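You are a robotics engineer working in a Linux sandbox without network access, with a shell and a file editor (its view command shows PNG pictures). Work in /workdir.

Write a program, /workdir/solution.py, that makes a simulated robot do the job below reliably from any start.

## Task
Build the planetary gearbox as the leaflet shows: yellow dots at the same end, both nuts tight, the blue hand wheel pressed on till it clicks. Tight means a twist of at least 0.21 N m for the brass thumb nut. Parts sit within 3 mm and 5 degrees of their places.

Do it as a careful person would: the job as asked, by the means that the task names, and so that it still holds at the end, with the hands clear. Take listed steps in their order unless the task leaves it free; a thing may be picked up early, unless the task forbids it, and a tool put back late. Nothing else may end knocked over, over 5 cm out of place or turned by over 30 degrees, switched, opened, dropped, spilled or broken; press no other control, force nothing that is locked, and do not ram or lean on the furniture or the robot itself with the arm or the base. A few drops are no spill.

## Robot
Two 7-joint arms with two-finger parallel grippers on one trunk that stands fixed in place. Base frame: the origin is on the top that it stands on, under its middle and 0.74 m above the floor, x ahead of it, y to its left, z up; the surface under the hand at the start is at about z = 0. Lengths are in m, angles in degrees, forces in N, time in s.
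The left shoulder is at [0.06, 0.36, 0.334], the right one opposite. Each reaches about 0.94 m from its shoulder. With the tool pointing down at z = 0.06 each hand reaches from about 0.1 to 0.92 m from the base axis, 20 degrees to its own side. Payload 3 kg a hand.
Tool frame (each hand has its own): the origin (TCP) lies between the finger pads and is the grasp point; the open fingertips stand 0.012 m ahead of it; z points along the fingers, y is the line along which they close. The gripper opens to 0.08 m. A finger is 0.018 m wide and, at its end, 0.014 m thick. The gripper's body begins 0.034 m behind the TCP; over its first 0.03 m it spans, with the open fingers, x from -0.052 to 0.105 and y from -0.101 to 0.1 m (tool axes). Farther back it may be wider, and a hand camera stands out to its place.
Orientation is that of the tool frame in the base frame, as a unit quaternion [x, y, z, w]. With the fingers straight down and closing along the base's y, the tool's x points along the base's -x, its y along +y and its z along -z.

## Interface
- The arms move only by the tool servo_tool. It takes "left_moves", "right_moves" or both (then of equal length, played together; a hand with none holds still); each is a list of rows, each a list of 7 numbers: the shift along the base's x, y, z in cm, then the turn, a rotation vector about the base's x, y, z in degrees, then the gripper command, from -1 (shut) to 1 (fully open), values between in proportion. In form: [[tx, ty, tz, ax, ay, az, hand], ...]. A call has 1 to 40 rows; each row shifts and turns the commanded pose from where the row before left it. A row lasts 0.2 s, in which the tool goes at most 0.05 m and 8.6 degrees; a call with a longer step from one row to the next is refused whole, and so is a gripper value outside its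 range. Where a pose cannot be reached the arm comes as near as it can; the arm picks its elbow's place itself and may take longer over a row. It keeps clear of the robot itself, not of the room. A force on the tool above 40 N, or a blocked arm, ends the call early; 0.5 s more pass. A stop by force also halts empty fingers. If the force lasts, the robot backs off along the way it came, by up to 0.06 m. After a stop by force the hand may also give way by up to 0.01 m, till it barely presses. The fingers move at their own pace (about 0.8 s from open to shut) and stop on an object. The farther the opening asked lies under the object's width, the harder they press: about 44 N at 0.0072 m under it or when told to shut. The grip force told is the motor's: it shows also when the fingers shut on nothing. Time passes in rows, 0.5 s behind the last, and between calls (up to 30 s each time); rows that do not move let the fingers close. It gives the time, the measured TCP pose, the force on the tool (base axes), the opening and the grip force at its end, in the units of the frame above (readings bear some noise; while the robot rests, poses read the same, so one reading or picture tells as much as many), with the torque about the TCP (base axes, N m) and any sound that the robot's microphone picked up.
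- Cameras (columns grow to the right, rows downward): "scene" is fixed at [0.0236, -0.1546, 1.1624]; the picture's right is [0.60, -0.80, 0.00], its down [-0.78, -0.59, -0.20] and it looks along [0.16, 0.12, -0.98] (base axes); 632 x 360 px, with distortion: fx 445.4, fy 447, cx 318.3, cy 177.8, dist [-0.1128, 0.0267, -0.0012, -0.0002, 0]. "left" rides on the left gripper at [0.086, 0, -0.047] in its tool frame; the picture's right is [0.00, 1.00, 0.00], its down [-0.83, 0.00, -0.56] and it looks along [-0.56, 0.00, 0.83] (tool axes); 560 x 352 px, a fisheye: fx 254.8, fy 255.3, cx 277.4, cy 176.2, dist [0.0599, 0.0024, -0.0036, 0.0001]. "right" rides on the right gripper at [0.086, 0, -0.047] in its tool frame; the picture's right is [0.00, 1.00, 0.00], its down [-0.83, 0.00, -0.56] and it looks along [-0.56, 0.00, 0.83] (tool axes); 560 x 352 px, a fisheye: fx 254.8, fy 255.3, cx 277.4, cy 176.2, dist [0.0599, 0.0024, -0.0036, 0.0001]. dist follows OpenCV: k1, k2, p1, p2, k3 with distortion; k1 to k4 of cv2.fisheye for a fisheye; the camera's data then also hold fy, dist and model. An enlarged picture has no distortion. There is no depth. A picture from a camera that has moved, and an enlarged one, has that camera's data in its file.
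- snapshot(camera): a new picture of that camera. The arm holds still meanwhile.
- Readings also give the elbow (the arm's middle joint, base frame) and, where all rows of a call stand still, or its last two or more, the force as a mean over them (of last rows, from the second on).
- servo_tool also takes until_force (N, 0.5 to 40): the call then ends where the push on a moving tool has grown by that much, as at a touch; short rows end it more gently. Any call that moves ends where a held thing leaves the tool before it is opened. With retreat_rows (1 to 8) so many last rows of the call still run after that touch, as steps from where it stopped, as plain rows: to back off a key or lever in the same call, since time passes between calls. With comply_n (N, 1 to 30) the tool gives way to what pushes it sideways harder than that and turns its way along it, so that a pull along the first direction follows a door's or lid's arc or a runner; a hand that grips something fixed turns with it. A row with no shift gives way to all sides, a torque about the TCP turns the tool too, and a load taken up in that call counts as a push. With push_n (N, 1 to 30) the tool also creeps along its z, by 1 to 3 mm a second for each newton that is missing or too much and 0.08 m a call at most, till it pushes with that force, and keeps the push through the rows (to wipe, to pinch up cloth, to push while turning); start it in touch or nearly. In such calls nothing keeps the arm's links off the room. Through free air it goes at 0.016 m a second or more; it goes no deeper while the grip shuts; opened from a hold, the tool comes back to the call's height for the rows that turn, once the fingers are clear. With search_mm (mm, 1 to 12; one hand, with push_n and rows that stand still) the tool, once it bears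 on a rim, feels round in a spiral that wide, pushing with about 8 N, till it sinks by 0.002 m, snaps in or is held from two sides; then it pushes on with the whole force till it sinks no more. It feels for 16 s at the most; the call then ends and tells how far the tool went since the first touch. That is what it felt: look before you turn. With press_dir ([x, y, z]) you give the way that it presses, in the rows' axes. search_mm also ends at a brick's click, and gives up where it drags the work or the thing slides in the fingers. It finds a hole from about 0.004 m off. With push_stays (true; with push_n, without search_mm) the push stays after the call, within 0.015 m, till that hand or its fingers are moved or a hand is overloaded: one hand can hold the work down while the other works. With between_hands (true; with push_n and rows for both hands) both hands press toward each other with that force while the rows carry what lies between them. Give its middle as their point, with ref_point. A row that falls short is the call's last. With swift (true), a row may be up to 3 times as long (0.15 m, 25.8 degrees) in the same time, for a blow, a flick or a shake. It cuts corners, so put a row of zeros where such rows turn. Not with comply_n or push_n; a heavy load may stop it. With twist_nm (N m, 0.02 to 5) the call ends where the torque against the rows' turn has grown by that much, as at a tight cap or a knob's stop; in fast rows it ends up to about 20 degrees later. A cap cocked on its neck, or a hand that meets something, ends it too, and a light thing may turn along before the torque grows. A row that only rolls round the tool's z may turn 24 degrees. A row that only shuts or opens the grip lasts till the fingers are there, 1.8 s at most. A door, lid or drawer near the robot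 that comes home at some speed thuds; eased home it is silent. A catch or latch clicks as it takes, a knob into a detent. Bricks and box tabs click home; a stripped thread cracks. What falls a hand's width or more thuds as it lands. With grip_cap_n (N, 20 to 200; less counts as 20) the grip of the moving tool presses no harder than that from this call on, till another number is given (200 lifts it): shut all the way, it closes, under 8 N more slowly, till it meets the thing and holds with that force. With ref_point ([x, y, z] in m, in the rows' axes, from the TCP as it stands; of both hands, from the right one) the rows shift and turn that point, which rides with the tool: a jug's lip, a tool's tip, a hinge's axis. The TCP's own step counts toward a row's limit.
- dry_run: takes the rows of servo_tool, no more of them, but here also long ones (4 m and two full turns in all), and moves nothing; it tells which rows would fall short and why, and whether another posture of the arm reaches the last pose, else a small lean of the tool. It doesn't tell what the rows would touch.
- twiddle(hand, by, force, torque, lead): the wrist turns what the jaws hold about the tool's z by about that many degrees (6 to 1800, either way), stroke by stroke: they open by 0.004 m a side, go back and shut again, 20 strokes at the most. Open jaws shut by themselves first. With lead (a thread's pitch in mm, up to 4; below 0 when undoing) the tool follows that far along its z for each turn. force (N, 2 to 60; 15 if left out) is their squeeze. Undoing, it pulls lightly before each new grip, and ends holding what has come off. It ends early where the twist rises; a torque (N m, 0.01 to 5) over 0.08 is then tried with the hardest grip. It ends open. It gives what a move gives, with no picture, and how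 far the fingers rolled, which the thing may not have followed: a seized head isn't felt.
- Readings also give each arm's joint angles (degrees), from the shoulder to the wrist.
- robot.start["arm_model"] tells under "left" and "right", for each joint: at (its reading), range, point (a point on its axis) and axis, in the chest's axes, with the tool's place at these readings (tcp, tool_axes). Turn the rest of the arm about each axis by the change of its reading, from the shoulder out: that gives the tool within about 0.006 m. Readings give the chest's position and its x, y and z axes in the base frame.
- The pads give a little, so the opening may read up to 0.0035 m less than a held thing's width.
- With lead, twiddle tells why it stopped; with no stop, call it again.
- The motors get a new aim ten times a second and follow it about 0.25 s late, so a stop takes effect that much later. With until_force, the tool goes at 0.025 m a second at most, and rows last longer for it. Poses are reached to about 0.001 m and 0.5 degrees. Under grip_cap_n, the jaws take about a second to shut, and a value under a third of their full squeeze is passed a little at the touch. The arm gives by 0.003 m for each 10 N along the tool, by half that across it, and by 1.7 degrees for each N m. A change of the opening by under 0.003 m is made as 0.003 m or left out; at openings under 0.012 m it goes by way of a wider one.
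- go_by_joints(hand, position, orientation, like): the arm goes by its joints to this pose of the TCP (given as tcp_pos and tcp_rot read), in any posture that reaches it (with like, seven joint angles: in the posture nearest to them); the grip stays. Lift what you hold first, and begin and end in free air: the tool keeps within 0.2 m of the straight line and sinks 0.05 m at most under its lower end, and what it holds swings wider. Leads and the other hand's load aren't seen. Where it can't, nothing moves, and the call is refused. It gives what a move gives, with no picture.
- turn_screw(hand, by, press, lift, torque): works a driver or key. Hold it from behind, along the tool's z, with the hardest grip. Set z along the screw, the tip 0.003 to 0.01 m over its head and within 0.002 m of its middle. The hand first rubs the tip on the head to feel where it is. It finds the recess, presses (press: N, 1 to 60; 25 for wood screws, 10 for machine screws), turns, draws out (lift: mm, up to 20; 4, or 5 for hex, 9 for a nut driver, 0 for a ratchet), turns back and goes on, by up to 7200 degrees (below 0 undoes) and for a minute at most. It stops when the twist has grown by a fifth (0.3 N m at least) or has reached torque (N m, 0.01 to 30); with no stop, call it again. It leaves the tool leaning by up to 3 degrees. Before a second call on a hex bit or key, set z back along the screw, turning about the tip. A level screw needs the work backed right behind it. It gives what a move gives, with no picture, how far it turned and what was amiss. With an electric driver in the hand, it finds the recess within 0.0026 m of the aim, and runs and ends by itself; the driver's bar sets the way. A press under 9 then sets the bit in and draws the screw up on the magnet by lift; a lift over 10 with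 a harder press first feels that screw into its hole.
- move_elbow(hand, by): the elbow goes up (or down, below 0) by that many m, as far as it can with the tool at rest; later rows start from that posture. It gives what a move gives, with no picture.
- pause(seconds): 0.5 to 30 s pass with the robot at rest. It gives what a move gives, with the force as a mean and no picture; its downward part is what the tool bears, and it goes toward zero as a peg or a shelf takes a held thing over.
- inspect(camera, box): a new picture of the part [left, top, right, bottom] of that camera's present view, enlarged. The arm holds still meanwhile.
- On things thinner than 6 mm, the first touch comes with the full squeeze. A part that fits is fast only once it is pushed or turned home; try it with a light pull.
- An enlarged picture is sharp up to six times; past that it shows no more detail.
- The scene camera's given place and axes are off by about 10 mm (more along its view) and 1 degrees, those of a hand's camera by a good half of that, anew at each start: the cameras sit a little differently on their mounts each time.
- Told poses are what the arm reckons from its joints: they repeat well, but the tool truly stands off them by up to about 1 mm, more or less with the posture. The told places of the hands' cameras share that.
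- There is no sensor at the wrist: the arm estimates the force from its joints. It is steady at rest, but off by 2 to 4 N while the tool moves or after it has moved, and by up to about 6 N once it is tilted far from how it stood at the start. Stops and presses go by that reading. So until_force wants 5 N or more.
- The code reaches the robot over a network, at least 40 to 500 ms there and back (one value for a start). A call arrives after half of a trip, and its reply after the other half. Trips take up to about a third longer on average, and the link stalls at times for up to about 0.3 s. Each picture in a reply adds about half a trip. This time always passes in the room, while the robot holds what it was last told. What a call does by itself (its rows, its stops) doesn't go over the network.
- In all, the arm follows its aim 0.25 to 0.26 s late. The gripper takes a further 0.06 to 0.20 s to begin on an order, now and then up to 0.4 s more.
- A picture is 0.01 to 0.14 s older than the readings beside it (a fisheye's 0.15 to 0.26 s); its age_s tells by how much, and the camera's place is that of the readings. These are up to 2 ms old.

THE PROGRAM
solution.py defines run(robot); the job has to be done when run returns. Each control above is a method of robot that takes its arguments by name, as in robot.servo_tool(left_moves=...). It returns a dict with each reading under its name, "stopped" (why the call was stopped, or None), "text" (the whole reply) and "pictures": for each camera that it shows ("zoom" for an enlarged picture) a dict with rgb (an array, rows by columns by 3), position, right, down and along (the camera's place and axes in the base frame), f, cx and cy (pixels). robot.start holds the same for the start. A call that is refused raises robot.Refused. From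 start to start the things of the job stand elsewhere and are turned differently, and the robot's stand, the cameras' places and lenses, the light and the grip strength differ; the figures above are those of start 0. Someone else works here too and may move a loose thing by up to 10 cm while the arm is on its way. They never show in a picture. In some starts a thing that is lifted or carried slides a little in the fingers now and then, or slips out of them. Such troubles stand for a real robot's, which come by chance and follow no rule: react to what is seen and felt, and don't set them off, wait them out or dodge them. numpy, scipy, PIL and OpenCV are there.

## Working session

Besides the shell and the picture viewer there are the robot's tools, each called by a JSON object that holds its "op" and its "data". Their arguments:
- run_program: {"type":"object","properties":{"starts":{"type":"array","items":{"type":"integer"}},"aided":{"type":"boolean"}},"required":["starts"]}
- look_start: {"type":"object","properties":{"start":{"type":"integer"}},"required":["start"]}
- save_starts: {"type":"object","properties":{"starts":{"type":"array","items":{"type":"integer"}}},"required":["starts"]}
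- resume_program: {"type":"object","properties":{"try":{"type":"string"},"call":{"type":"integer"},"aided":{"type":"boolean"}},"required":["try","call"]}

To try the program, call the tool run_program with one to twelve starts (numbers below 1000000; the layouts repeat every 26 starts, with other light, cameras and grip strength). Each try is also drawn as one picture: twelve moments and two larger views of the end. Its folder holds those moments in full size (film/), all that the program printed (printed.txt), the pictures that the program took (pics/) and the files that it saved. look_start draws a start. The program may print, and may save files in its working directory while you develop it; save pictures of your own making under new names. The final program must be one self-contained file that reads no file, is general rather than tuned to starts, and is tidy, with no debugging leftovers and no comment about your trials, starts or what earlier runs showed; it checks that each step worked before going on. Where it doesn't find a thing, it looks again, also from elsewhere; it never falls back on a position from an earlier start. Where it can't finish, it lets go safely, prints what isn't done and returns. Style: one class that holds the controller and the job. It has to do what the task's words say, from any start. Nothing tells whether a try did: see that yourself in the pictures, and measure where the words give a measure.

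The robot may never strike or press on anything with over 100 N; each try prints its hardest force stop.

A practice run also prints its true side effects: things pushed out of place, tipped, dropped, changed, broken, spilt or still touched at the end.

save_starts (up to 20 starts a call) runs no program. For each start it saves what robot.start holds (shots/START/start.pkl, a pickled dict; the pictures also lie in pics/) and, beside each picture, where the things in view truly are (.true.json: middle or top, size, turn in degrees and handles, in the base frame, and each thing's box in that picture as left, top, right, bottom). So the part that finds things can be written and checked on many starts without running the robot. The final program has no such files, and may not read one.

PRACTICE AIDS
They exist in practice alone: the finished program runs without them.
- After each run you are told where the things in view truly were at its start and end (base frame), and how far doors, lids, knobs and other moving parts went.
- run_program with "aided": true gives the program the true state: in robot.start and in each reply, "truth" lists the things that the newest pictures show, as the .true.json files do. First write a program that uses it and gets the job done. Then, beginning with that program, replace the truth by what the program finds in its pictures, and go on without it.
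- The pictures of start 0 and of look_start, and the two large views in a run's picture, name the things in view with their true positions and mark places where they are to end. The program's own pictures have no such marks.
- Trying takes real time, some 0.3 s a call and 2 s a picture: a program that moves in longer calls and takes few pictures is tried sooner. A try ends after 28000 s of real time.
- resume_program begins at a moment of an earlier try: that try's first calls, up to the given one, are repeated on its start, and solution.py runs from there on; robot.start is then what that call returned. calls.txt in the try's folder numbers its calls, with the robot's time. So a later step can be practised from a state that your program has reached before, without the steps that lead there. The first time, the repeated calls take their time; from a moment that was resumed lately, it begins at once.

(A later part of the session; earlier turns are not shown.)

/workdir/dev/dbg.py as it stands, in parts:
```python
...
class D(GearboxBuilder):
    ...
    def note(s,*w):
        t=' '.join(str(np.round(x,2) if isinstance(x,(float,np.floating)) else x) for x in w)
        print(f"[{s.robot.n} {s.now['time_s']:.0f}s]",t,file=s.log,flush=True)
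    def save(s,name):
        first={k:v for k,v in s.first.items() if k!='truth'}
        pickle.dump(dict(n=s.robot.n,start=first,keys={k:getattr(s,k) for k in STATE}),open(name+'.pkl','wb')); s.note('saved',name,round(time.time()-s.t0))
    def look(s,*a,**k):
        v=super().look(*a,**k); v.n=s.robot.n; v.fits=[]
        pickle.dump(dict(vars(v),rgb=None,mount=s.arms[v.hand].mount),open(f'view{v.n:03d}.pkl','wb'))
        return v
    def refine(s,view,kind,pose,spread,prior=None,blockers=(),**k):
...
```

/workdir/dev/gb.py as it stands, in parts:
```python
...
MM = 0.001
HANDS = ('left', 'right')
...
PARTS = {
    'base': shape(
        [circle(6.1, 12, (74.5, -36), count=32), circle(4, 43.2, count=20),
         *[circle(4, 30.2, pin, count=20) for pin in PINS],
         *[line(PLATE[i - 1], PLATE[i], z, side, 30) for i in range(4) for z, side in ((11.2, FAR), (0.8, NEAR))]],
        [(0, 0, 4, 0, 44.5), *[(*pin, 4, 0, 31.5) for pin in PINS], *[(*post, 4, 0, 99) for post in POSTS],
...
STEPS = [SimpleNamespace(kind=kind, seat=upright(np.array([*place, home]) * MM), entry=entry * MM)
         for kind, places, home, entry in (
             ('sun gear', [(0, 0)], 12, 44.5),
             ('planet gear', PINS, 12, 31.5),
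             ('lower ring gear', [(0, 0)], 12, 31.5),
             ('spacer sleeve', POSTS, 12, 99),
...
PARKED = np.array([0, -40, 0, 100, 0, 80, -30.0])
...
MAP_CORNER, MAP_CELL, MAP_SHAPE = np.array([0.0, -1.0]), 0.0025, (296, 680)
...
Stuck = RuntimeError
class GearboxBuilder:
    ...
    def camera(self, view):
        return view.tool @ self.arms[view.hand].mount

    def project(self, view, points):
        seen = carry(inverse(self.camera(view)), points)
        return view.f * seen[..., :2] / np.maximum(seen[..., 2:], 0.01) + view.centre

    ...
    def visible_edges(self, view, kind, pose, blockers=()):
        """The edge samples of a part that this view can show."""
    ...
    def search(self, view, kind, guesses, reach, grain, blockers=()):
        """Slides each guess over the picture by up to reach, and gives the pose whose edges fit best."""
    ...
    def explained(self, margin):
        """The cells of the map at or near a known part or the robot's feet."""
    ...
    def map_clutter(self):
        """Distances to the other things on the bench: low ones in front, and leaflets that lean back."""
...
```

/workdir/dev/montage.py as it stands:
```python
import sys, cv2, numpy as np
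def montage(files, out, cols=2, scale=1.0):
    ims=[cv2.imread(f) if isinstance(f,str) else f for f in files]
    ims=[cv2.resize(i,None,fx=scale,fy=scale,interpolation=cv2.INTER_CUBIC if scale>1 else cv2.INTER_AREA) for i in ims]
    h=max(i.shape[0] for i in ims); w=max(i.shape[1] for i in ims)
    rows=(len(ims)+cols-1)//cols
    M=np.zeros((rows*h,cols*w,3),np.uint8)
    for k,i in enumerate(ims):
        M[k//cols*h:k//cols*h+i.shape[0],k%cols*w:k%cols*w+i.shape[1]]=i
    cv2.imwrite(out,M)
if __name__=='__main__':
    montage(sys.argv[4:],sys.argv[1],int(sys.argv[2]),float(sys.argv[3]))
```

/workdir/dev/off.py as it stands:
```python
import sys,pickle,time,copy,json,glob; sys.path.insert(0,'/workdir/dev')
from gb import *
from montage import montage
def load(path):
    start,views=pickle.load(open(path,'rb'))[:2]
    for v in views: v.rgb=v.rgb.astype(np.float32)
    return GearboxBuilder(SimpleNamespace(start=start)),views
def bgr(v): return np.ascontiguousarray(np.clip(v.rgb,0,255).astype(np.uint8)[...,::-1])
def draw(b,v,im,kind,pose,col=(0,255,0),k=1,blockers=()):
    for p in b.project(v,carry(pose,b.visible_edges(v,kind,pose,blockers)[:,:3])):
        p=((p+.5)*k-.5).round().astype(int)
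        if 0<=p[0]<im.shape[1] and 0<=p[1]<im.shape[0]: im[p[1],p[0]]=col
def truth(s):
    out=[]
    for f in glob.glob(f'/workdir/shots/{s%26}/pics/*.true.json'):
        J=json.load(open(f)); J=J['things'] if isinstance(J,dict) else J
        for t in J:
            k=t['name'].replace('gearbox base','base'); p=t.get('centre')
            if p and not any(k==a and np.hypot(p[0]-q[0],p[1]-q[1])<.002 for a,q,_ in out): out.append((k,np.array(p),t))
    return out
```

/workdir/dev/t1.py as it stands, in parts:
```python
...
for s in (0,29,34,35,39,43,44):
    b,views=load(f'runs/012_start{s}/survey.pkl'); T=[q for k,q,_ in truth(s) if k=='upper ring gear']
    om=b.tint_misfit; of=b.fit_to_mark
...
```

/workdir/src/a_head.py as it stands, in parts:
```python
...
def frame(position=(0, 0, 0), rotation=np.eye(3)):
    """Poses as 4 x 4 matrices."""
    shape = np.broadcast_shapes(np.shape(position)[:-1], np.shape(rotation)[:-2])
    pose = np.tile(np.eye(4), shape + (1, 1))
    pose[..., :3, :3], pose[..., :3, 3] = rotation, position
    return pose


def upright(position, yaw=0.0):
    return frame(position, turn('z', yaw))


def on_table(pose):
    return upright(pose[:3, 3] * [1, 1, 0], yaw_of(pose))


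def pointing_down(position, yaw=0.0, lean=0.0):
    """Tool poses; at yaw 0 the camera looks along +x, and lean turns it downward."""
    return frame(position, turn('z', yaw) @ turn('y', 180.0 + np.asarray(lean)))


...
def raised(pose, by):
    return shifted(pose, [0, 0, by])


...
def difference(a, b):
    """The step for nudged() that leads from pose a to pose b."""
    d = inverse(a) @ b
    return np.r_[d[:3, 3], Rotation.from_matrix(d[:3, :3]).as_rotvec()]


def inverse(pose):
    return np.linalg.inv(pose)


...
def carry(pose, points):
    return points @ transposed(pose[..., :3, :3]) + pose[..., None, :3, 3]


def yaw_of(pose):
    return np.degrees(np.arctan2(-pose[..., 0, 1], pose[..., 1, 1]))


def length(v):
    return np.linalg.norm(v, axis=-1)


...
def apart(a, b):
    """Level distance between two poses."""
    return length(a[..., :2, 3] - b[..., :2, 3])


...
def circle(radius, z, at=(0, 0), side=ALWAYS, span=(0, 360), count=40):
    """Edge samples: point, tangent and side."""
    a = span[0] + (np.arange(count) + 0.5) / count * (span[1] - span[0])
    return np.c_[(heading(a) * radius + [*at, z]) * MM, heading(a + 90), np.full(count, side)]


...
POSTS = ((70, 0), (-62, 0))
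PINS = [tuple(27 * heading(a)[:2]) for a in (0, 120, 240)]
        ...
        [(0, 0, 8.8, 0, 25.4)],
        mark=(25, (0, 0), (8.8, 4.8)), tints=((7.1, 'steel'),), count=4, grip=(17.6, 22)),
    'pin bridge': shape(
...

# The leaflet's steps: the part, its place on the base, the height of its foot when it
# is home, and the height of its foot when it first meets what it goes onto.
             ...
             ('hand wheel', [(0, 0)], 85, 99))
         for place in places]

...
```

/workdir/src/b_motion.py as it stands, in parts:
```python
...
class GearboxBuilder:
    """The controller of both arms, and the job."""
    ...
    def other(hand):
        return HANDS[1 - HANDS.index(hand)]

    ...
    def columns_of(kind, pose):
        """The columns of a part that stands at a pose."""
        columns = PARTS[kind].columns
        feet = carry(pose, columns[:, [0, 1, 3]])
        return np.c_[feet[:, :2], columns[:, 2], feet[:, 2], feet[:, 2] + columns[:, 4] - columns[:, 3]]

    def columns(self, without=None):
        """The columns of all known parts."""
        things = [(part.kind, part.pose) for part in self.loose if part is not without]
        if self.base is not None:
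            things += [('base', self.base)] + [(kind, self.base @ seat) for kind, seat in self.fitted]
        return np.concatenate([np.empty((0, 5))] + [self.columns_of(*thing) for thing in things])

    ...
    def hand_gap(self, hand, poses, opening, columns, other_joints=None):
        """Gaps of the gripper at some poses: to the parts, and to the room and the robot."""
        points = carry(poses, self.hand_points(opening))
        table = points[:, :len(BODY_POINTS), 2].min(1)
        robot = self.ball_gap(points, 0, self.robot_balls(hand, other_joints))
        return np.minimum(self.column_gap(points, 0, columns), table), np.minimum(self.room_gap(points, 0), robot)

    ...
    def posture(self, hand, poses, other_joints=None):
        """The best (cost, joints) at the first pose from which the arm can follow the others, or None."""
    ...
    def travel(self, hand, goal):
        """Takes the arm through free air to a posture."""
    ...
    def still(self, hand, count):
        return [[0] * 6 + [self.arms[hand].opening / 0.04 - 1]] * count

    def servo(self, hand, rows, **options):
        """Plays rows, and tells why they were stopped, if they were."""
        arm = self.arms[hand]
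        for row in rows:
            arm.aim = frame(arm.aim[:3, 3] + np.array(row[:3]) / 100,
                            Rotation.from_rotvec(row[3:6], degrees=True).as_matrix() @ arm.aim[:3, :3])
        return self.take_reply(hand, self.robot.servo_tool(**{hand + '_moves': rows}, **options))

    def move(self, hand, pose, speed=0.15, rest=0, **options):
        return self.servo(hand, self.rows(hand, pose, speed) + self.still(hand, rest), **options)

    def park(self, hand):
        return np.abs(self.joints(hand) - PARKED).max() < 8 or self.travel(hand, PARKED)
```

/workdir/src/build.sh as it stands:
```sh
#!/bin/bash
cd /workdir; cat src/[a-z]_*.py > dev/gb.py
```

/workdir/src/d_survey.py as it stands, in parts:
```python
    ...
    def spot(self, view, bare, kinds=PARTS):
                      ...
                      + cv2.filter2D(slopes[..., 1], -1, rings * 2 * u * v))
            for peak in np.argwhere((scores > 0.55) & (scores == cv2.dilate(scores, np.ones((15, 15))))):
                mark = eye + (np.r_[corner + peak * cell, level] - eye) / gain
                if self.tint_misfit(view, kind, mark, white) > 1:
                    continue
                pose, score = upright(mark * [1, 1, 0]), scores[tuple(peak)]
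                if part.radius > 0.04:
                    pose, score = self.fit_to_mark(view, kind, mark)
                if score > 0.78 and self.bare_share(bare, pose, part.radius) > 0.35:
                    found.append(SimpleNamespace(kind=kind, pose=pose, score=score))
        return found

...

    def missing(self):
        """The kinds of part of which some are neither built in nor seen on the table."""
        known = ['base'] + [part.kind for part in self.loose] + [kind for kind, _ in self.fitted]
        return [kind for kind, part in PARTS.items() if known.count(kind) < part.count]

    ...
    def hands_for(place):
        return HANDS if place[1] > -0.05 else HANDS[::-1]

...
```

View /workdir/dev/m.png

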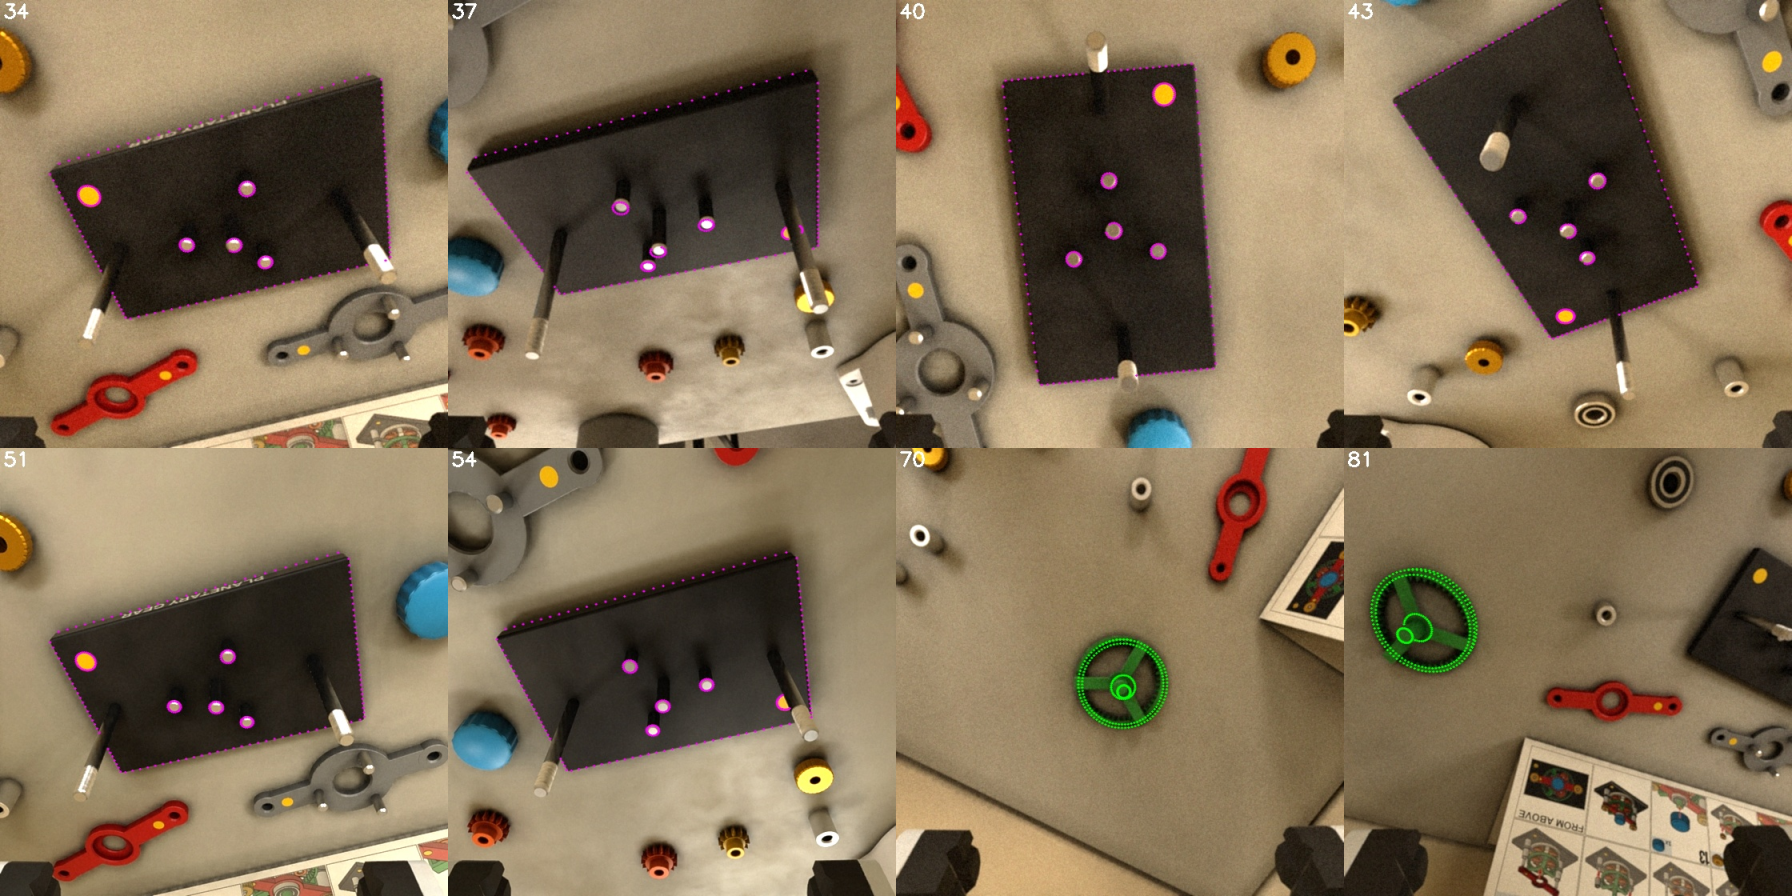

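```bash
cd /workdir; python3 - <<'E'
s=open('/workdir/src/d_survey.py').read()
s=s.replace("if score > 0.78 and","if score > (0.78 if part.radius < 0.04 else 0.7 if part.mark[1][0] else 0.5) and")
open('/workdir/src/d_survey.py','w').write(s)
E
cat > src/e_handle.py <<'E'

    # ------------------------------------------------------------ choosing grips

    @staticmethod
    def grip_on(kind, yaw, lean):
        """Tool poses on a part's own axes; a leaning tool keeps its fingertips as high."""
        slant = np.radians(lean)
        height = PARTS[kind].grip[1] + 12 * (np.cos(slant) - 1) + 9 * abs(np.sin(slant))
        return pointing_down([0, 0, height * MM], yaw, lean)

    @staticmethod
    def grip_yaws(kind):
        yaws = np.arange(0, 360, 15.0)
        return yaws[np.abs(np.sin(np.radians(yaws))) < 0.72] if PARTS[kind].mark[1][0] else yaws

    def stations(self, hand, kind, pose, lean, opening, columns, high):
        """For each grip yaw that works on a part at this pose: its cost, and the posture high over it."""
        yaws = self.grip_yaws(kind)
        tools = pose @ self.grip_on(kind, yaws, lean)
        parts, room = self.hand_gap(hand, tools, opening, columns, PARKED)
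        found = {}
        for yaw, tool, part_gap, room_gap in zip(yaws, tools, parts, room):
            if part_gap > 0.0012 and room_gap > 0.005:
                best = self.posture(hand, [raised(tool, high - pose[2, 3]), tool], PARKED)
                if best:
                    tight = 3 * max(0, 1 - part_gap / 0.012) ** 2 + 3 * max(0, 1 - room_gap / 0.03) ** 2
                    found[yaw] = (best[0] + tight, best[1])
        return found

    def pick_stations(self, hand, part, lean):
        return self.stations(hand, part.kind, part.pose, lean, self.wide_opening(part.kind),
                             self.columns(without=part), 0.06)

    def put_stations(self, hand, step, lean):
        pose = self.base @ raised(step.seat, self.drop(step))
        return self.stations(hand, step.kind, pose, lean, self.slack_opening(step.kind), self.columns(), 0.125)

    @staticmethod
    def wide_opening(kind):
        return min(0.08, (PARTS[kind].grip[0] + 20) * MM)

    @staticmethod
    def slack_opening(kind):
        return (PARTS[kind].grip[0] + 6) * MM

    @staticmethod
    def drop(step):
        """How far a sleeve slides by itself, from where the gripper's body nears the top of the post."""
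        return max(0.0, 0.068 - step.seat[2, 3] - PARTS[step.kind].grip[1] * MM) * (step.kind == 'spacer sleeve')

    def plan(self, part, step):
        """The best way for one hand to take a part to its seat, or None."""
        options = []
        for lean in (0, 18, -18):
            for hand in self.hands_for(part.pose[:3, 3]):
                picks = self.pick_stations(hand, part, lean)
                puts = self.put_stations(hand, step, lean) if picks else {}
                for a, (pick_cost, pick) in picks.items():
                    for b, (put_cost, put) in puts.items():
                        if a == b or not PARTS[part.kind].mark[1][0]:
                            cost = pick_cost + put_cost + length(pick - put) / 300 + abs(lean) / 18
                            options.append(SimpleNamespace(cost=cost, hand=hand, lean=lean, pick_yaw=a, put_yaw=b,
                                                           pick=pick, put=put))
            if options and min(option.cost for option in options) < 4:
                break
        return min(options, key=lambda option: option.cost, default=None)

    # ------------------------------------------------------------ handling

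    def set_opening(self, hand, opening):
        self.arms[hand].opening = opening
        return self.servo(hand, self.still(hand, 1))

    def look_closely(self, hand, part):
        """Measures a loose part from the hand over it, and tells whether it is there."""
        shape_ = PARTS[part.kind]
        view = self.look(hand, part.pose[:3, 3] + [0, 0, shape_.height / 2], shape_.radius + 0.025)
        yaws = np.arange(-8, 9, 2.0) if shape_.mark[1][0] else np.zeros(1)
        blockers = [self.columns(without=part)]
        pose = self.search(view, part.kind, part.pose @ upright([0, 0, 0], yaws), 0.015, 0.6 * MM, blockers)
        fit = self.refine(view, part.kind, pose, (0.005, 0.005, 0.0003, 0.2, 0.2, 4 if len(yaws) > 1 else 0.01), blockers=blockers)
        self.note('close', part.kind, (fit.pose - part.pose)[:3, 3] * 1000, fit.support)
        if fit.support > 0.4:
            part.pose = fit.pose
        return fit.support > 0.4

    def pick(self, part, plan):
        """Takes a part up from the table."""
        hand, arm = plan.hand, self.arms[plan.hand]
        self.park(self.other(hand))
        if not self.travel(hand, plan.pick):
            return False
        self.set_opening(hand, self.wide_opening(part.kind))
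        if not self.look_closely(hand, part):
            return False
        grip = self.grip_on(part.kind, plan.pick_yaw, plan.lean)
        tool = upright(part.pose[:3, 3], yaw_of(part.pose)) @ grip
        self.move(hand, raised(tool, 0.03))
        self.move(hand, tool, 0.025, until_force=8)
        self.note('at grip', (self.tool(hand) - tool)[:3, 3] * 1000)
        self.set_opening(hand, 0.0)
        self.note('gripped', self.now[hand + '_width'] * 1000, self.now[hand + '_grasp_force'], self.now[hand + '_force'])
        held = inverse(self.tool(hand)) @ part.pose @ upright([0, 0, 0], plan.pick_yaw - plan.put_yaw)
        held[1, 3] = 0
        arm.load = SimpleNamespace(kind=part.kind, pose=held)
        self.loose.remove(part)
        self.move(hand, raised(tool, 0.06))
        return True

    def line_up(self, hand, step):
        """Measures the part in the fingers and the base under it, and gives the tool's pose at the seat."""
        load = self.arms[hand].load
        held = self.tool(hand) @ load.pose
        size = PARTS[load.kind]
        view = self.look(hand, held[:3, 3] + [0, 0, size.height / 2], size.radius + 0.012)
        yaw = 1.5 if size.mark[1][0] else 0.01
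        pose = self.search(view, load.kind, [held], 0.004, 0.4 * MM)
        fit = self.refine(view, load.kind, pose, (0.002, 0.002, 0.0005, 1, 1, yaw), prior=held)
        self.note('in hand', difference(held, fit.pose) * [1000, 1000, 1000, 57, 57, 57], fit.support)
        load.pose = inverse(view.tool) @ fit.pose
        view = self.look(hand, self.base[:3, 3] + [0, 0, 0.012], 0.13)
        blockers = [self.columns()[:-len(PARTS['base'].columns) or None][:0]] + [self.columns_of(kind, self.base @ seat) for kind, seat in self.fitted] + [self.columns_of(load.kind, fit.pose)]
        fit = self.refine(view, 'base', self.base, (0.002, 0.002, 0.0005, 0.15, 0.15, 1), blockers=blockers, width=2 * MM)
        self.note('base', difference(self.base, fit.pose) * [1000, 1000, 1000, 57, 57, 57], fit.support)
        self.base = on_table(fit.pose)
        return fit.pose @ step.seat @ inverse(load.pose)
E
bash src/build.sh
cat > solution.py <<'E'
import sys; sys.path.insert(0,'/workdir/dev')
from dbg import *
def put(b,step):
    parts=sorted([p for p in b.loose if p.kind==step.kind],key=lambda p:apart(p.pose,b.base))
    part=parts[0]; t=time.time(); plan=b.plan(part,step)
    b.note('PLAN',step.kind,plan.hand,plan.lean,plan.pick_yaw,plan.put_yaw,plan.cost,time.time()-t)
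    hand=plan.hand; arm=b.arms[hand]
    assert b.pick(part,plan)
    assert b.travel(hand,plan.put)
    goal=b.base@step.seat@inverse(arm.load.pose); rise=step.entry-step.seat[2,3]
    b.move(hand,raised(goal,rise+0.012),rest=2)
    goal=b.line_up(hand,step)
    b.move(hand,raised(goal,rise+0.004),rest=1)
    b.note('above',(b.tool(hand)-goal)[:3,3]*1000,b.now[hand+'_force'])
    low=raised(goal,b.drop(step) or -0.002)
    for k in range(4):
        st=b.move(hand,low,0.02,until_force=6)
        b.note('down',(b.tool(hand)-goal)[:3,3]*1000,b.now[hand+'_force'],b.now[hand+'_wrist_torque'])
        if (b.tool(hand)-goal)[2,3]<b.drop(step)+0.0012: break
    else: 
        b.look(hand,b.base[:3,3]+[0,0,.03],.07); raise Stuck('jam')
    b.set_opening(hand,b.slack_opening(step.kind)); arm.load=None
    b.fitted.append((step.kind,step.seat))
    b.move(hand,frame([*goal[:2,3],0.14],goal[:3,:3]),rest=2)
    v=b.look(hand,(b.base@step.seat)[:3,3]+[0,0,.01],PARTS[step.kind].radius+.03)
    f=b.refine(v,step.kind,b.base@step.seat,(.001,.001,.003,1,1,.01))
    b.note('seated',difference(b.base@step.seat,f.pose)*[1000,1000,1000,57,57,57],f.support)
def run(robot):
    b=D(robot,'/workdir/runs/013_start0/s0.pkl')
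    b.loose.append(SimpleNamespace(kind='upper ring gear',pose=upright([.433,-.534,0]),score=1))
    for i,step in enumerate(STEPS[:5]):
        put(b,step); b.save(f's{i+1}')
E
```

```text
(no output)
```

{"op": "resume_program", "data": {"try": "013_start0", "call": 104, "aided": true}}

```text
start 0: the program crashed; ended at 171 s after 0 calls; force stops 0; side effects: none; picture: runs/014_start0/film.png
truly, at the start (base frame, m): gearbox base middle [0.322, -0.176, 0.049], turned -95.0 degrees; sun gear middle [0.148, -0.177, 0.01], turned -163.0 degrees; planet gear middle [0.146, -0.106, 0.01], turned 93.0 degrees; planet gear middle [0.082, 0.112, 0.01], turned 41.0 degrees; planet gear middle [0.113, 0.231, 0.01], turned -78.0 degrees; planet gear middle [0.236, 0.016, 0.01], turned 73.0 degrees; planet gear middle [0.205, 0.101, 0.01], turned -20.0 degrees; planet gear middle [0.285, 0.104, 0.01], turned -113.0 degrees; lower ring gear middle [0.429, 0.053, 0.032], turned -1.0 degrees; upper ring gear middle [0.434, -0.533, 0.027], turned 29.0 degrees; pin bridge middle [0.443, -0.113, 0.013], turned -86.0 degrees; bearing bridge middle [0.447, -0.318, 0.004], turned 105.0 degrees; spacer sleeve middle [0.182, -0.552, 0.013], turned -77.0 degrees; spacer sleeve middle [0.361, -0.369, 0.013], turned 50.0 degrees; spacer sleeve middle [0.203, -0.507, 0.013], turned -124.0 degrees; spacer sleeve middle [0.147, -0.253, 0.013], turned -114.0 degrees
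truly, at the end (base frame, m): gearbox base middle [0.322, -0.176, 0.049], turned -95.0 degrees; sun gear middle [0.148, -0.177, 0.01], turned -163.0 degrees; planet gear middle [0.146, -0.106, 0.01], turned 93.0 degrees; planet gear middle [0.082, 0.112, 0.01], turned 41.0 degrees; planet gear middle [0.113, 0.231, 0.01], turned -78.0 degrees; planet gear middle [0.236, 0.016, 0.01], turned 73.0 degrees; planet gear middle [0.205, 0.101, 0.01], turned -20.0 degrees; planet gear middle [0.285, 0.104, 0.01], turned -113.0 degrees; lower ring gear middle [0.429, 0.053, 0.032], turned -1.0 degrees; upper ring gear middle [0.434, -0.533, 0.027], turned 29.0 degrees; pin bridge middle [0.443, -0.113, 0.013], turned -86.0 degrees; bearing bridge middle [0.447, -0.318, 0.004], turned 105.0 degrees; spacer sleeve middle [0.182, -0.552, 0.013], turned -77.0 degrees; spacer sleeve middle [0.361, -0.369, 0.013], turned 50.0 degrees; spacer sleeve middle [0.203, -0.507, 0.013], turned -124.0 degrees; spacer sleeve middle [0.147, -0.253, 0.013], turned -114.0 degrees
Traceback (most recent call last):
  File "solution.py", line 32, in run
    put(b,step); b.save(f's{i+1}')
    ~~~^^^^^^^^
  File "solution.py", line 6, in put
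    b.note('PLAN',step.kind,plan.hand,plan.lean,plan.pick_yaw,plan.put_yaw,plan.cost,time.time()-t)
                            ^^^^^^^^^
AttributeError: 'NoneType' object has no attribute 'hand'
```

```bash
cd /workdir; d=$(ls -d runs/*_start0 | tail -1); echo $d; cat $d/log.txt; tail -3 $d/calls.txt
```

```text
runs/014_start0
102 170.1 s go_by_joints
103 170.8 s servo_tool
104 170.8 s inspect
```

```bash
cd /workdir; cat >> dev/off.py <<'E'
np.set_printoptions(precision=2,suppress=True,linewidth=200)
def restore(path):
    S=pickle.load(open(path,'rb')); b=GearboxBuilder(SimpleNamespace(start=S['start']))
    for k in S['keys']: setattr(b,k,S['keys'][k])
    b.now=dict(b.now)
    for h in HANDS: b.now[h+'_joint angles']=list(PARKED)
    b.map_clutter(); return b
def showmap(b):
    H=(b.clutter<=0).sum(2)*5.0
    im=cv2.resize(np.dstack([H*0,H*.8,np.clip(H*4,0,255)]).astype(np.uint8),MAP_SHAPE[::-1],interpolation=0)
    im[b.bare]=np.maximum(im[b.bare],90); im[b.explained(0),0]=255; im[~b.seen,0]=120
    return np.ascontiguousarray(im[::-1,::-1])
E
cat > dev/t1.py <<'E'
from off import *
b=restore('runs/013_start0/s0.pkl')
montage([showmap(b)],'dev/m.png',1,1.5)
step=STEPS[0]; part=[p for p in b.loose if p.kind==step.kind][0]
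for h in HANDS:
    print(b.pick_stations(h,part,0).keys(), b.put_stations(h,step,0).keys())
tools=b.base@step.seat@b.grip_on(step.kind,b.grip_yaws(step.kind),0)
print(np.array(b.hand_gap('right',tools,b.slack_opening(step.kind),b.columns(),PARKED))*1000)
E
OMP_NUM_THREADS=1 python3 dev/t1.py
```

```text
dict_keys([np.float64(0.0), np.float64(15.0), np.float64(30.0), np.float64(45.0), np.float64(60.0), np.float64(75.0), np.float64(90.0), np.float64(105.0), np.float64(120.0), np.float64(135.0), np.float64(150.0), np.float64(165.0), np.float64(180.0), np.float64(195.0), np.float64(210.0), np.float64(225.0), np.float64(240.0), np.float64(255.0), np.float64(270.0), np.float64(285.0), np.float64(300.0), np.float64(315.0), np.float64(330.0), np.float64(345.0)]) dict_keys([])
dict_keys([]) dict_keys([])
[[ 0.61 -1.38 -1.4  -1.38  0.61 -1.38 -1.4  -1.38  0.61 -1.38 -1.4  -1.38  0.12 -1.38 -1.4  -1.38  0.61 -1.38 -1.4  -1.38  0.61 -1.38 -1.4  -1.38]
 [60.   60.   60.   60.   60.   60.   60.   60.   60.   60.   60.   60.   60.   60.   60.   60.   60.   60.   60.   60.   60.   60.   60.   60.  ]]
```

View /workdir/dev/m.png

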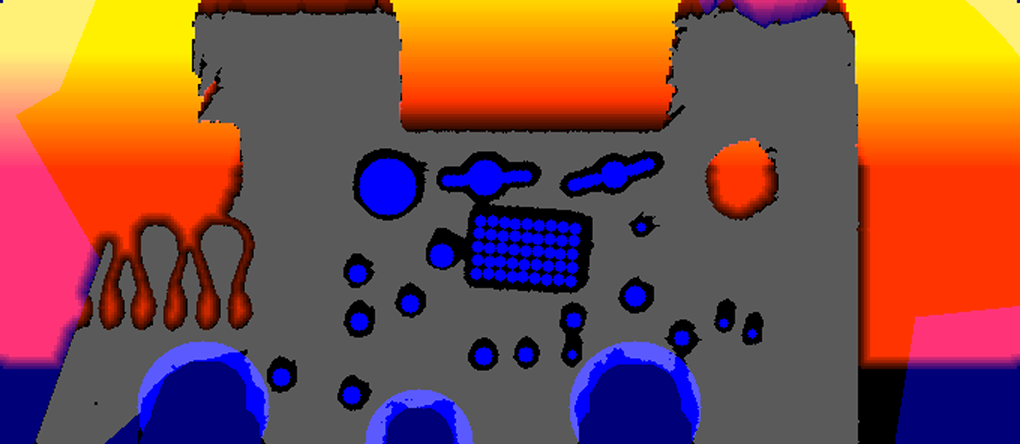

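```bash
cd /workdir; python3 - <<'E'
s=open('/workdir/src/a_head.py').read()
a=s.index("# The leaflet's steps"); b=s.index("         for place in places]")
s=s[:a]+'''# The leaflet's steps: the part, its places on the base, and the height of its foot when it is
# home, when it first meets what it goes onto, and when the fingers can follow it no further.
STEPS = [SimpleNamespace(kind=kind, seat=upright(np.array([*place, home]) * MM),
                         entry=(entry - home) * MM, slide=(last - home) * MM)
         for kind, places, home, entry, last in (
             ('sun gear', [(0, 0)], 12, 44.5, 22.5),
             ('planet gear', PINS, 12, 31.5, 12),
             ('lower ring gear', [(0, 0)], 12, 31.5, 12),
             ('spacer sleeve', POSTS, 12, 99, 40),
             ('pin bridge', [(0, 0)], 37.4, 99, 37.4),
             ('planet gear', PINS, 45.4, 64, 45.4),
             ('upper ring gear', [(0, 0)], 45.4, 64, 45.4),
             ('spacer sleeve', POSTS, 45.4, 99, 45.4),
             ('bearing bridge', [(0, 0)], 70.8, 99, 70.8),
             ('ball bearing', [(0, 0)], 73.5, 99, 73.5),
             ('thumb nut', POSTS, 78.8, 99, 78.8),
             ('hand wheel', [(0, 0)], 85, 99, 85))
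'''+s[b:]
s=s.replace("grip=(17.6, 22)","grip=(17.6, 28)")
open('/workdir/src/a_head.py','w').write(s)
s=open('/workdir/src/e_handle.py').read()
a=s.index("    @staticmethod\n    def drop"); b=s.index("    def plan(")
s=s[:a]+s[b:]
s=s.replace("self.drop(step)","step.slide")
s=s.replace("[self.columns()[:-len(PARTS['base'].columns) or None][:0]] + ","")
open('/workdir/src/e_handle.py','w').write(s)
s=open('/workdir/solution.py').read()
s=s.replace("b.drop(step)","step.slide").replace("rise=step.entry-step.seat[2,3]","rise=step.entry").replace("score=1))","score=1)); b.map_clutter()")
open('/workdir/solution.py','w').write(s)
E
bash src/build.sh
cat > dev/t1.py <<'E'
from off import *
b=restore('runs/013_start0/s0.pkl')
b.loose.append(SimpleNamespace(kind='upper ring gear',pose=upright([.433,-.534,0]),score=1)); b.map_clutter()
for step in STEPS:
    part=sorted([p for p in b.loose if p.kind==step.kind],key=lambda p:apart(p.pose,b.base))[0]
    t=time.time(); p=b.plan(part,step)
    print(step.kind,p and (p.hand,p.lean,float(p.pick_yaw),float(p.put_yaw),round(float(p.cost),1)),round(time.time()-t,1))
    b.loose.remove(part); b.fitted.append((step.kind,step.seat))
E
OMP_NUM_THREADS=1 python3 dev/t1.py
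```

```text
sun gear ('left', 0, 240.0, 0.0, 2.9) 1.3
planet gear ('left', 0, 105.0, 180.0, 2.3) 1.3Traceback (most recent call last):
  File "/workdir/dev/t1.py", line 8, in <module>
    b.loose.remove(part); b.fitted.append((step.kind,step.seat))
    ~~~~~~~~~~~~~~^^^^^^
ValueError: The truth value of an array with more than one element is ambiguous. Use a.any() or a.all()
```

```bash
cd /workdir; sed -i 's/self.loose.remove(part)/self.forget(part)/' src/e_handle.py
python3 - <<'E'
s=open('/workdir/src/d_survey.py').read()
s=s.replace("    def missing(self):","    def forget(self, part):\n        self.loose = [other for other in self.loose if other is not part]\n\n    def missing(self):")
open('/workdir/src/d_survey.py','w').write(s)
E
bash src/build.sh; sed -i 's/b.loose.remove(part)/b.forget(part)/' dev/t1.py; OMP_NUM_THREADS=1 python3 dev/t1.py
```

```text
sun gear ('left', 0, 240.0, 0.0, 2.9) 1.3
planet gear ('left', 0, 105.0, 180.0, 2.3) 2.7
planet gear ('left', 0, 240.0, 330.0, 2.7) 1.3
planet gear ('left', 0, 315.0, 30.0, 3.1) 1.0
lower ring gear ('left', 0, 300.0, 15.0, 0.7) 1.2
spacer sleeve ('left', 18, 90.0, 210.0, 3.4) 0.9
spacer sleeve ('left', 0, 270.0, 15.0, 2.8) 1.4
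pin bridge ('left', 0, 45.0, 45.0, 2.4) 0.8
planet gear ('left', 0, 135.0, 0.0, 3.0) 1.3
planet gear ('right', 18, 30.0, 105.0, 3.1) 1.5
planet gear ('right', 18, 330.0, 60.0, 3.5) 0.7
upper ring gear ('right', 0, 15.0, 165.0, 2.1) 0.9
spacer sleeve ('right', 18, 45.0, 150.0, 4.9) 2.0
spacer sleeve ('right', -18, 225.0, 195.0, 4.5) 1.8
bearing bridge ('left', 0, 45.0, 45.0, 3.5) 1.1
ball bearing ('left', 0, 210.0, 345.0, 2.8) 1.7
thumb nut ('left', 0, 165.0, 0.0, 1.7) 1.8
thumb nut ('right', 18, 285.0, 180.0, 4.7) 1.4
hand wheel ('left', 0, 285.0, 15.0, 1.2) 1.8
```

{"op": "resume_program", "data": {"try": "013_start0", "call": 104, "aided": true}}

```text
start 0: the program crashed; ended at 195 s after 19 calls; force stops 0; side effects: pg sun is still touched; picture: runs/015_start0/film.png
truly, at the start (base frame, m): gearbox base middle [0.322, -0.176, 0.049], turned -95.0 degrees; sun gear middle [0.148, -0.177, 0.01], turned -163.0 degrees; planet gear middle [0.146, -0.106, 0.01], turned 93.0 degrees; planet gear middle [0.082, 0.112, 0.01], turned 41.0 degrees; planet gear middle [0.113, 0.231, 0.01], turned -78.0 degrees; planet gear middle [0.236, 0.016, 0.01], turned 73.0 degrees; planet gear middle [0.205, 0.101, 0.01], turned -20.0 degrees; planet gear middle [0.285, 0.104, 0.01], turned -113.0 degrees; lower ring gear middle [0.429, 0.053, 0.032], turned -1.0 degrees; upper ring gear middle [0.434, -0.533, 0.027], turned 29.0 degrees; pin bridge middle [0.443, -0.113, 0.013], turned -86.0 degrees; bearing bridge middle [0.447, -0.318, 0.004], turned 105.0 degrees; spacer sleeve middle [0.182, -0.552, 0.013], turned -77.0 degrees; spacer sleeve middle [0.361, -0.369, 0.013], turned 50.0 degrees; spacer sleeve middle [0.203, -0.507, 0.013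], turned -124.0 degrees; spacer sleeve middle [0.147, -0.253, 0.013], turned -114.0 degrees
truly, at the end (base frame, m): gearbox base middle [0.322, -0.176, 0.049], turned -95.0 degrees; sun gear middle [0.322, -0.178, 0.052], turned -135.0 degrees; planet gear middle [0.146, -0.106, 0.01], turned 93.0 degrees; planet gear middle [0.082, 0.112, 0.01], turned 41.0 degrees; planet gear middle [0.113, 0.231, 0.01], turned -78.0 degrees; planet gear middle [0.236, 0.016, 0.01], turned 73.0 degrees; planet gear middle [0.205, 0.101, 0.01], turned -20.0 degrees; planet gear middle [0.285, 0.104, 0.01], turned -113.0 degrees; lower ring gear middle [0.429, 0.053, 0.032], turned -1.0 degrees; upper ring gear middle [0.434, -0.533, 0.027], turned 29.0 degrees; pin bridge middle [0.443, -0.113, 0.013], turned -86.0 degrees; bearing bridge middle [0.447, -0.318, 0.004], turned 105.0 degrees; spacer sleeve middle [0.361, -0.369, 0.013], turned 50.0 degrees; spacer sleeve middle [0.203, -0.507, 0.013], turned -124.0 degrees; spacer sleeve middle [0.147, -0.253, 0.013], turned -114.0 degrees; ball bearing middle [0.245, -0.358, 0.006], turned -93.0 degrees
Traceback (most recent call last):
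  File "solution.py", line 32, in run
    put(b,step); b.save(f's{i+1}')
    ~~~^^^^^^^^
  File "solution.py", line 21, in put
    b.look(hand,b.base[:3,3]+[0,0,.03],.07); raise Stuck('jam')
                                             ^^^^^^^^^^^^^^^^^^
RuntimeError: jam
```

```bash
cd /workdir; d=$(ls -d runs/*_start0 | tail -1); echo $d; cat $d/log.txt; tail -3 $d/calls.txt;  python3 dev/montage.py dev/m.png 4 0.7 $(ls $d/fit*.jpg | head -12)
```

```text
runs/015_start0
[104 171s] PLAN sun gear left 0 240.0 0.0 2.89 1.13
[109 182s] close sun gear [ 0.47 -0.79  0.07] 0.66
[111 185s] at grip [ 0.27  0.14 -0.27]
[112 186s] gripped 13.7 43.9 [0.0, 0.7, -0.9]
[116 190s] in hand [ 0.52 -0.52 -0.4  -0.09 -0.02 -0.  ] 0.6
[117 190s] base [ 1.2   0.15  0.01 -0.02 -0.04 -0.04] 0.89
[118 191s] above [ 0.25 -0.19 36.47] [1.1, 1.2, 0.5]
[119 191s]   stop: stopped in row 3 (left hand): the force on the tool changed by as much as was asked; the commanded pose now lies on the row's line, as far along as th
[119 192s] down [ 0.15  0.01 31.47] [-0.2, 0.4, 0.3] [-0.19, -0.16, 0.17]
[120 192s]   stop: stopped in row 3 (left hand): the force on the tool changed by as much as was asked; the commanded pose now lies on the row's line, as far along as th
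[120 193s] down [ 0.05 -0.09 30.57] [-0.3, 0.0, 0.4] [-0.17, -0.1, 0.05]
[121 193s]   stop: stopped in row 2 (left hand): the force on the tool changed by as much as was asked; the commanded pose now lies on the row's line, as far along as th
[121 194s] down [ 0.15 -0.29 30.17] [-0.7, 0.0, 0.4] [-0.09, -0.06, 0.09]
[122 194s]   stop: stopped in row 2 (left hand): the force on the tool changed by as much as was asked; the commanded pose now lies on the row's line, as far along as th
[122 195s] down [ 0.45 -0.29 29.77] [0.4, -0.1, 0.6] [-0.12, 0.0, 0.05]
121 194.3 s servo_tool
122 195.3 s servo_tool
123 195.4 s inspect
```

View /workdir/dev/m.png

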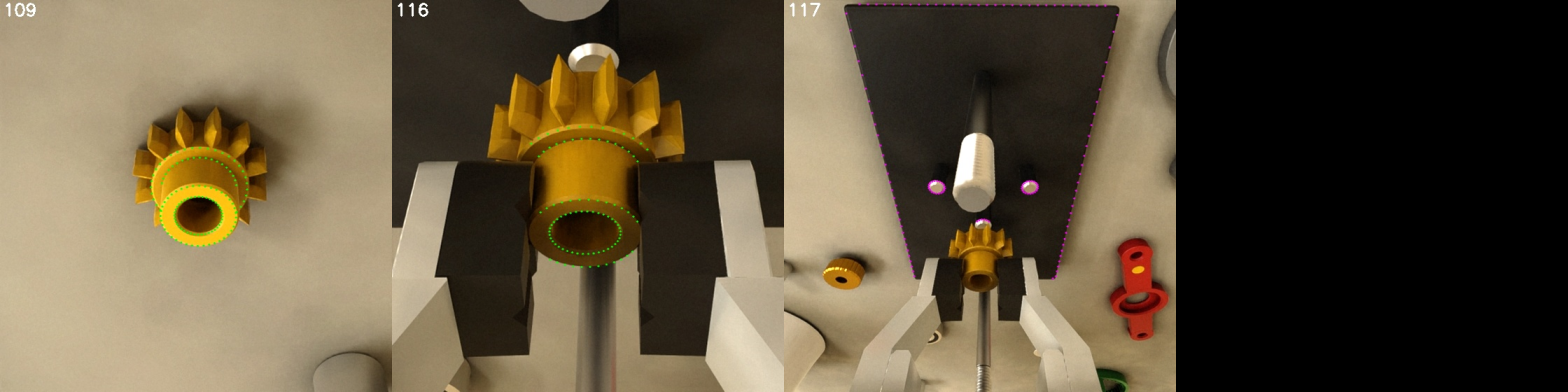

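```bash
cd /workdir; cat >> dev/off.py <<'E'
def getview(b,run,n):
    d=pickle.load(open(f'/workdir/runs/{run}/view{n:03d}.pkl','rb')); v=SimpleNamespace(**d)
    fs=sorted(glob.glob(f'/workdir/runs/{run}/pics/*_zoom.png')); vs=sorted(glob.glob(f'/workdir/runs/{run}/view*.pkl'))
    v.rgb=cv2.imread(fs[vs.index(f'/workdir/runs/{run}/view{n:03d}.pkl')])[...,::-1].astype(np.float32); return v
def over(b,v,items,k=2,crop=None,gain=None):
    im=cv2.resize(np.ascontiguousarray(np.clip(v.rgb*(gain or min(2.5,200/np.percentile(v.rgb,97))),0,255).astype(np.uint8)[...,::-1]),None,fx=k,fy=k,interpolation=cv2.INTER_CUBIC)
    for kind,pose,col in items:
        for q in b.project(v,carry(pose,b.visible_edges(v,kind,pose)[:,:3])): cv2.circle(im,tuple((((q+.5)*k-.5)*16).round().astype(int).tolist()),14,col,-1,cv2.LINE_AA,4)
    return im if crop is None else im[crop[1]*k:crop[3]*k,crop[0]*k:crop[2]*k]
U=np.array([1000,1000,1000,57.3,57.3,57.3])
E
cat > dev/t1.py <<'E'
from off import *
b=restore('runs/013_start0/s0.pkl')
v=getview(b,'015_start0',117)
for sp in ((0.002,0.002,0.0005,.15,.15,1),(.01,.01,.01,3,3,3)):
    f=b.refine(v,'base',b.base,sp,width=2*MM); print(difference(b.base,f.pose)*U,f.support,np.sqrt(np.diag(inverse(f.weight)))*U)
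for n in (51,54,57,60,63,34,37,40,43,46):
    w=getview(b,'013_start0',n); g=b.refine(w,'base',b.base,(.01,.01,.01,3,3,3),width=3*MM); print(n,difference(b.base,g.pose)*U,round(g.support,2),(inverse(b.base)@b.camera(w))[:3,3]*1000)
montage([over(b,v,[('base',f.pose,(255,0,255)),('base',b.base,(0,255,0))],2,(60,0,510,450))],'dev/m.png',1)
E
OMP_NUM_THREADS=1 python3 dev/t1.py
```

```text
[ 0.02 -1.4  -0.04  0.01  0.    0.06] 0.09886179 [0.98 0.45 1.03 0.84 1.01 0.6 ]
[ 0.73 -1.26  0.15  0.16  0.08  0.96] 0.1192763 [0.45 0.58 1.17 0.85 1.68 0.84]
51 [ 0.08  0.47 -0.11  0.09 -0.14  0.17] 0.84 [ -36.64 -120.68  248.72]
54 [-0.01 -0.39  0.23 -0.27  0.07 -0.17] 0.76 [ 38.14 120.01 248.52]
57 [-0.15 -0.08  0.15 -0.2   0.2  -0.07] 1.0 [ -2.69   4.46 281.09]
60 [ 0.42 -0.22 -0.03 -0.22 -0.14 -0.06] 1.0 [  2.06  -6.01 281.32]
63 [ 1.24 -1.56 -0.45 -0.32 -0.42  0.2 ] 0.85 [-120.58  128.95  211.58]
34 [-0.2   0.27  0.53  0.2  -0.25  0.19] 0.84 [ -21.09 -107.84  234.25]
37 [-0.4   0.13  1.63  0.76 -0.43  0.28] 0.64 [ 44.32 149.5  201.72]
40 [ 0.21  0.39  0.77 -0.05 -0.06  0.06] 0.99 [  0.4    0.48 259.94]
43 [-0.08  0.26  0.18 -0.52 -0.42 -0.02] 0.95 [-94.07  41.86 233.78]
46 [-0.31  0.26  0.78 -0.13  0.03  0.05] 1.0 [ 10.73  -3.53 260.38]
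```

View /workdir/dev/m.png

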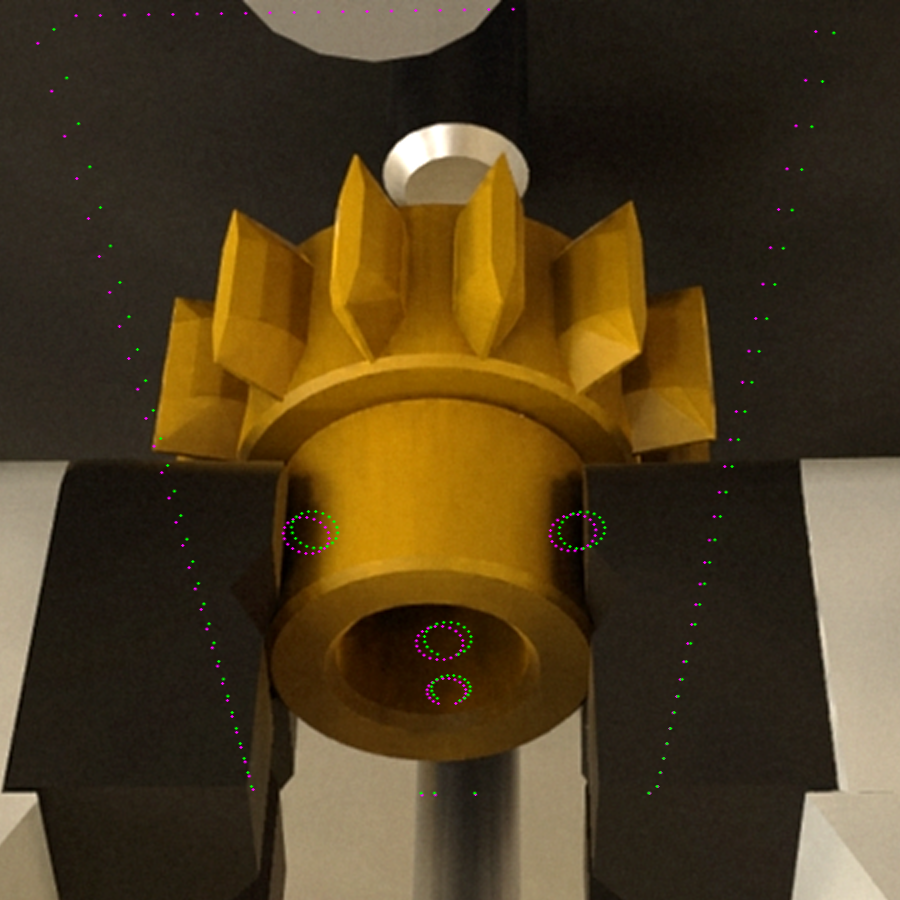

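```bash
cd /workdir; ls runs/015_start0/pics | tr '\n' ' '; sed -i 's/rgb=None,mount/rgb=v.rgb.astype(np.uint8),mount/' dev/dbg.py
python3 - <<'E'
s=open('/workdir/dev/off.py').read()
s=s.replace("v=SimpleNamespace(**d)\n","v=SimpleNamespace(**d)\n    if v.rgb is not None: v.rgb=v.rgb.astype(np.float32); return v\n").replace("    fs=sorted(glob.glob(f'/workdir/runs/{run}/pics/*_zoom.png')); vs=sorted(glob.glob(f'/workdir/runs/{run}/view*.pkl'))","    vs=sorted(glob.glob(f'/workdir/runs/{run}/view*.pkl')); fs=sorted(glob.glob(f'/workdir/runs/{run}/pics/*_zoom.png'))[-len(vs):]")
open('/workdir/dev/off.py','w').write(s)
E
OMP_NUM_THREADS=1 python3 dev/t1.py | head -2
```

```text
129_zoom.json 129_zoom.png 135_zoom.json 135_zoom.png 142_zoom.json 142_zoom.png 143_zoom.json 143_zoom.png 150_zoom.json 150_zoom.png [ 1.19  0.17  0.   -0.02 -0.05 -0.06] 0.8069723 [0.08 0.09 0.17 0.19 0.21 0.1 ]
[ 1.22  0.12  0.03 -0.15 -0.19 -0.01] 0.78795034 [0.07 0.09 0.17 0.19 0.21 0.1 ]
```

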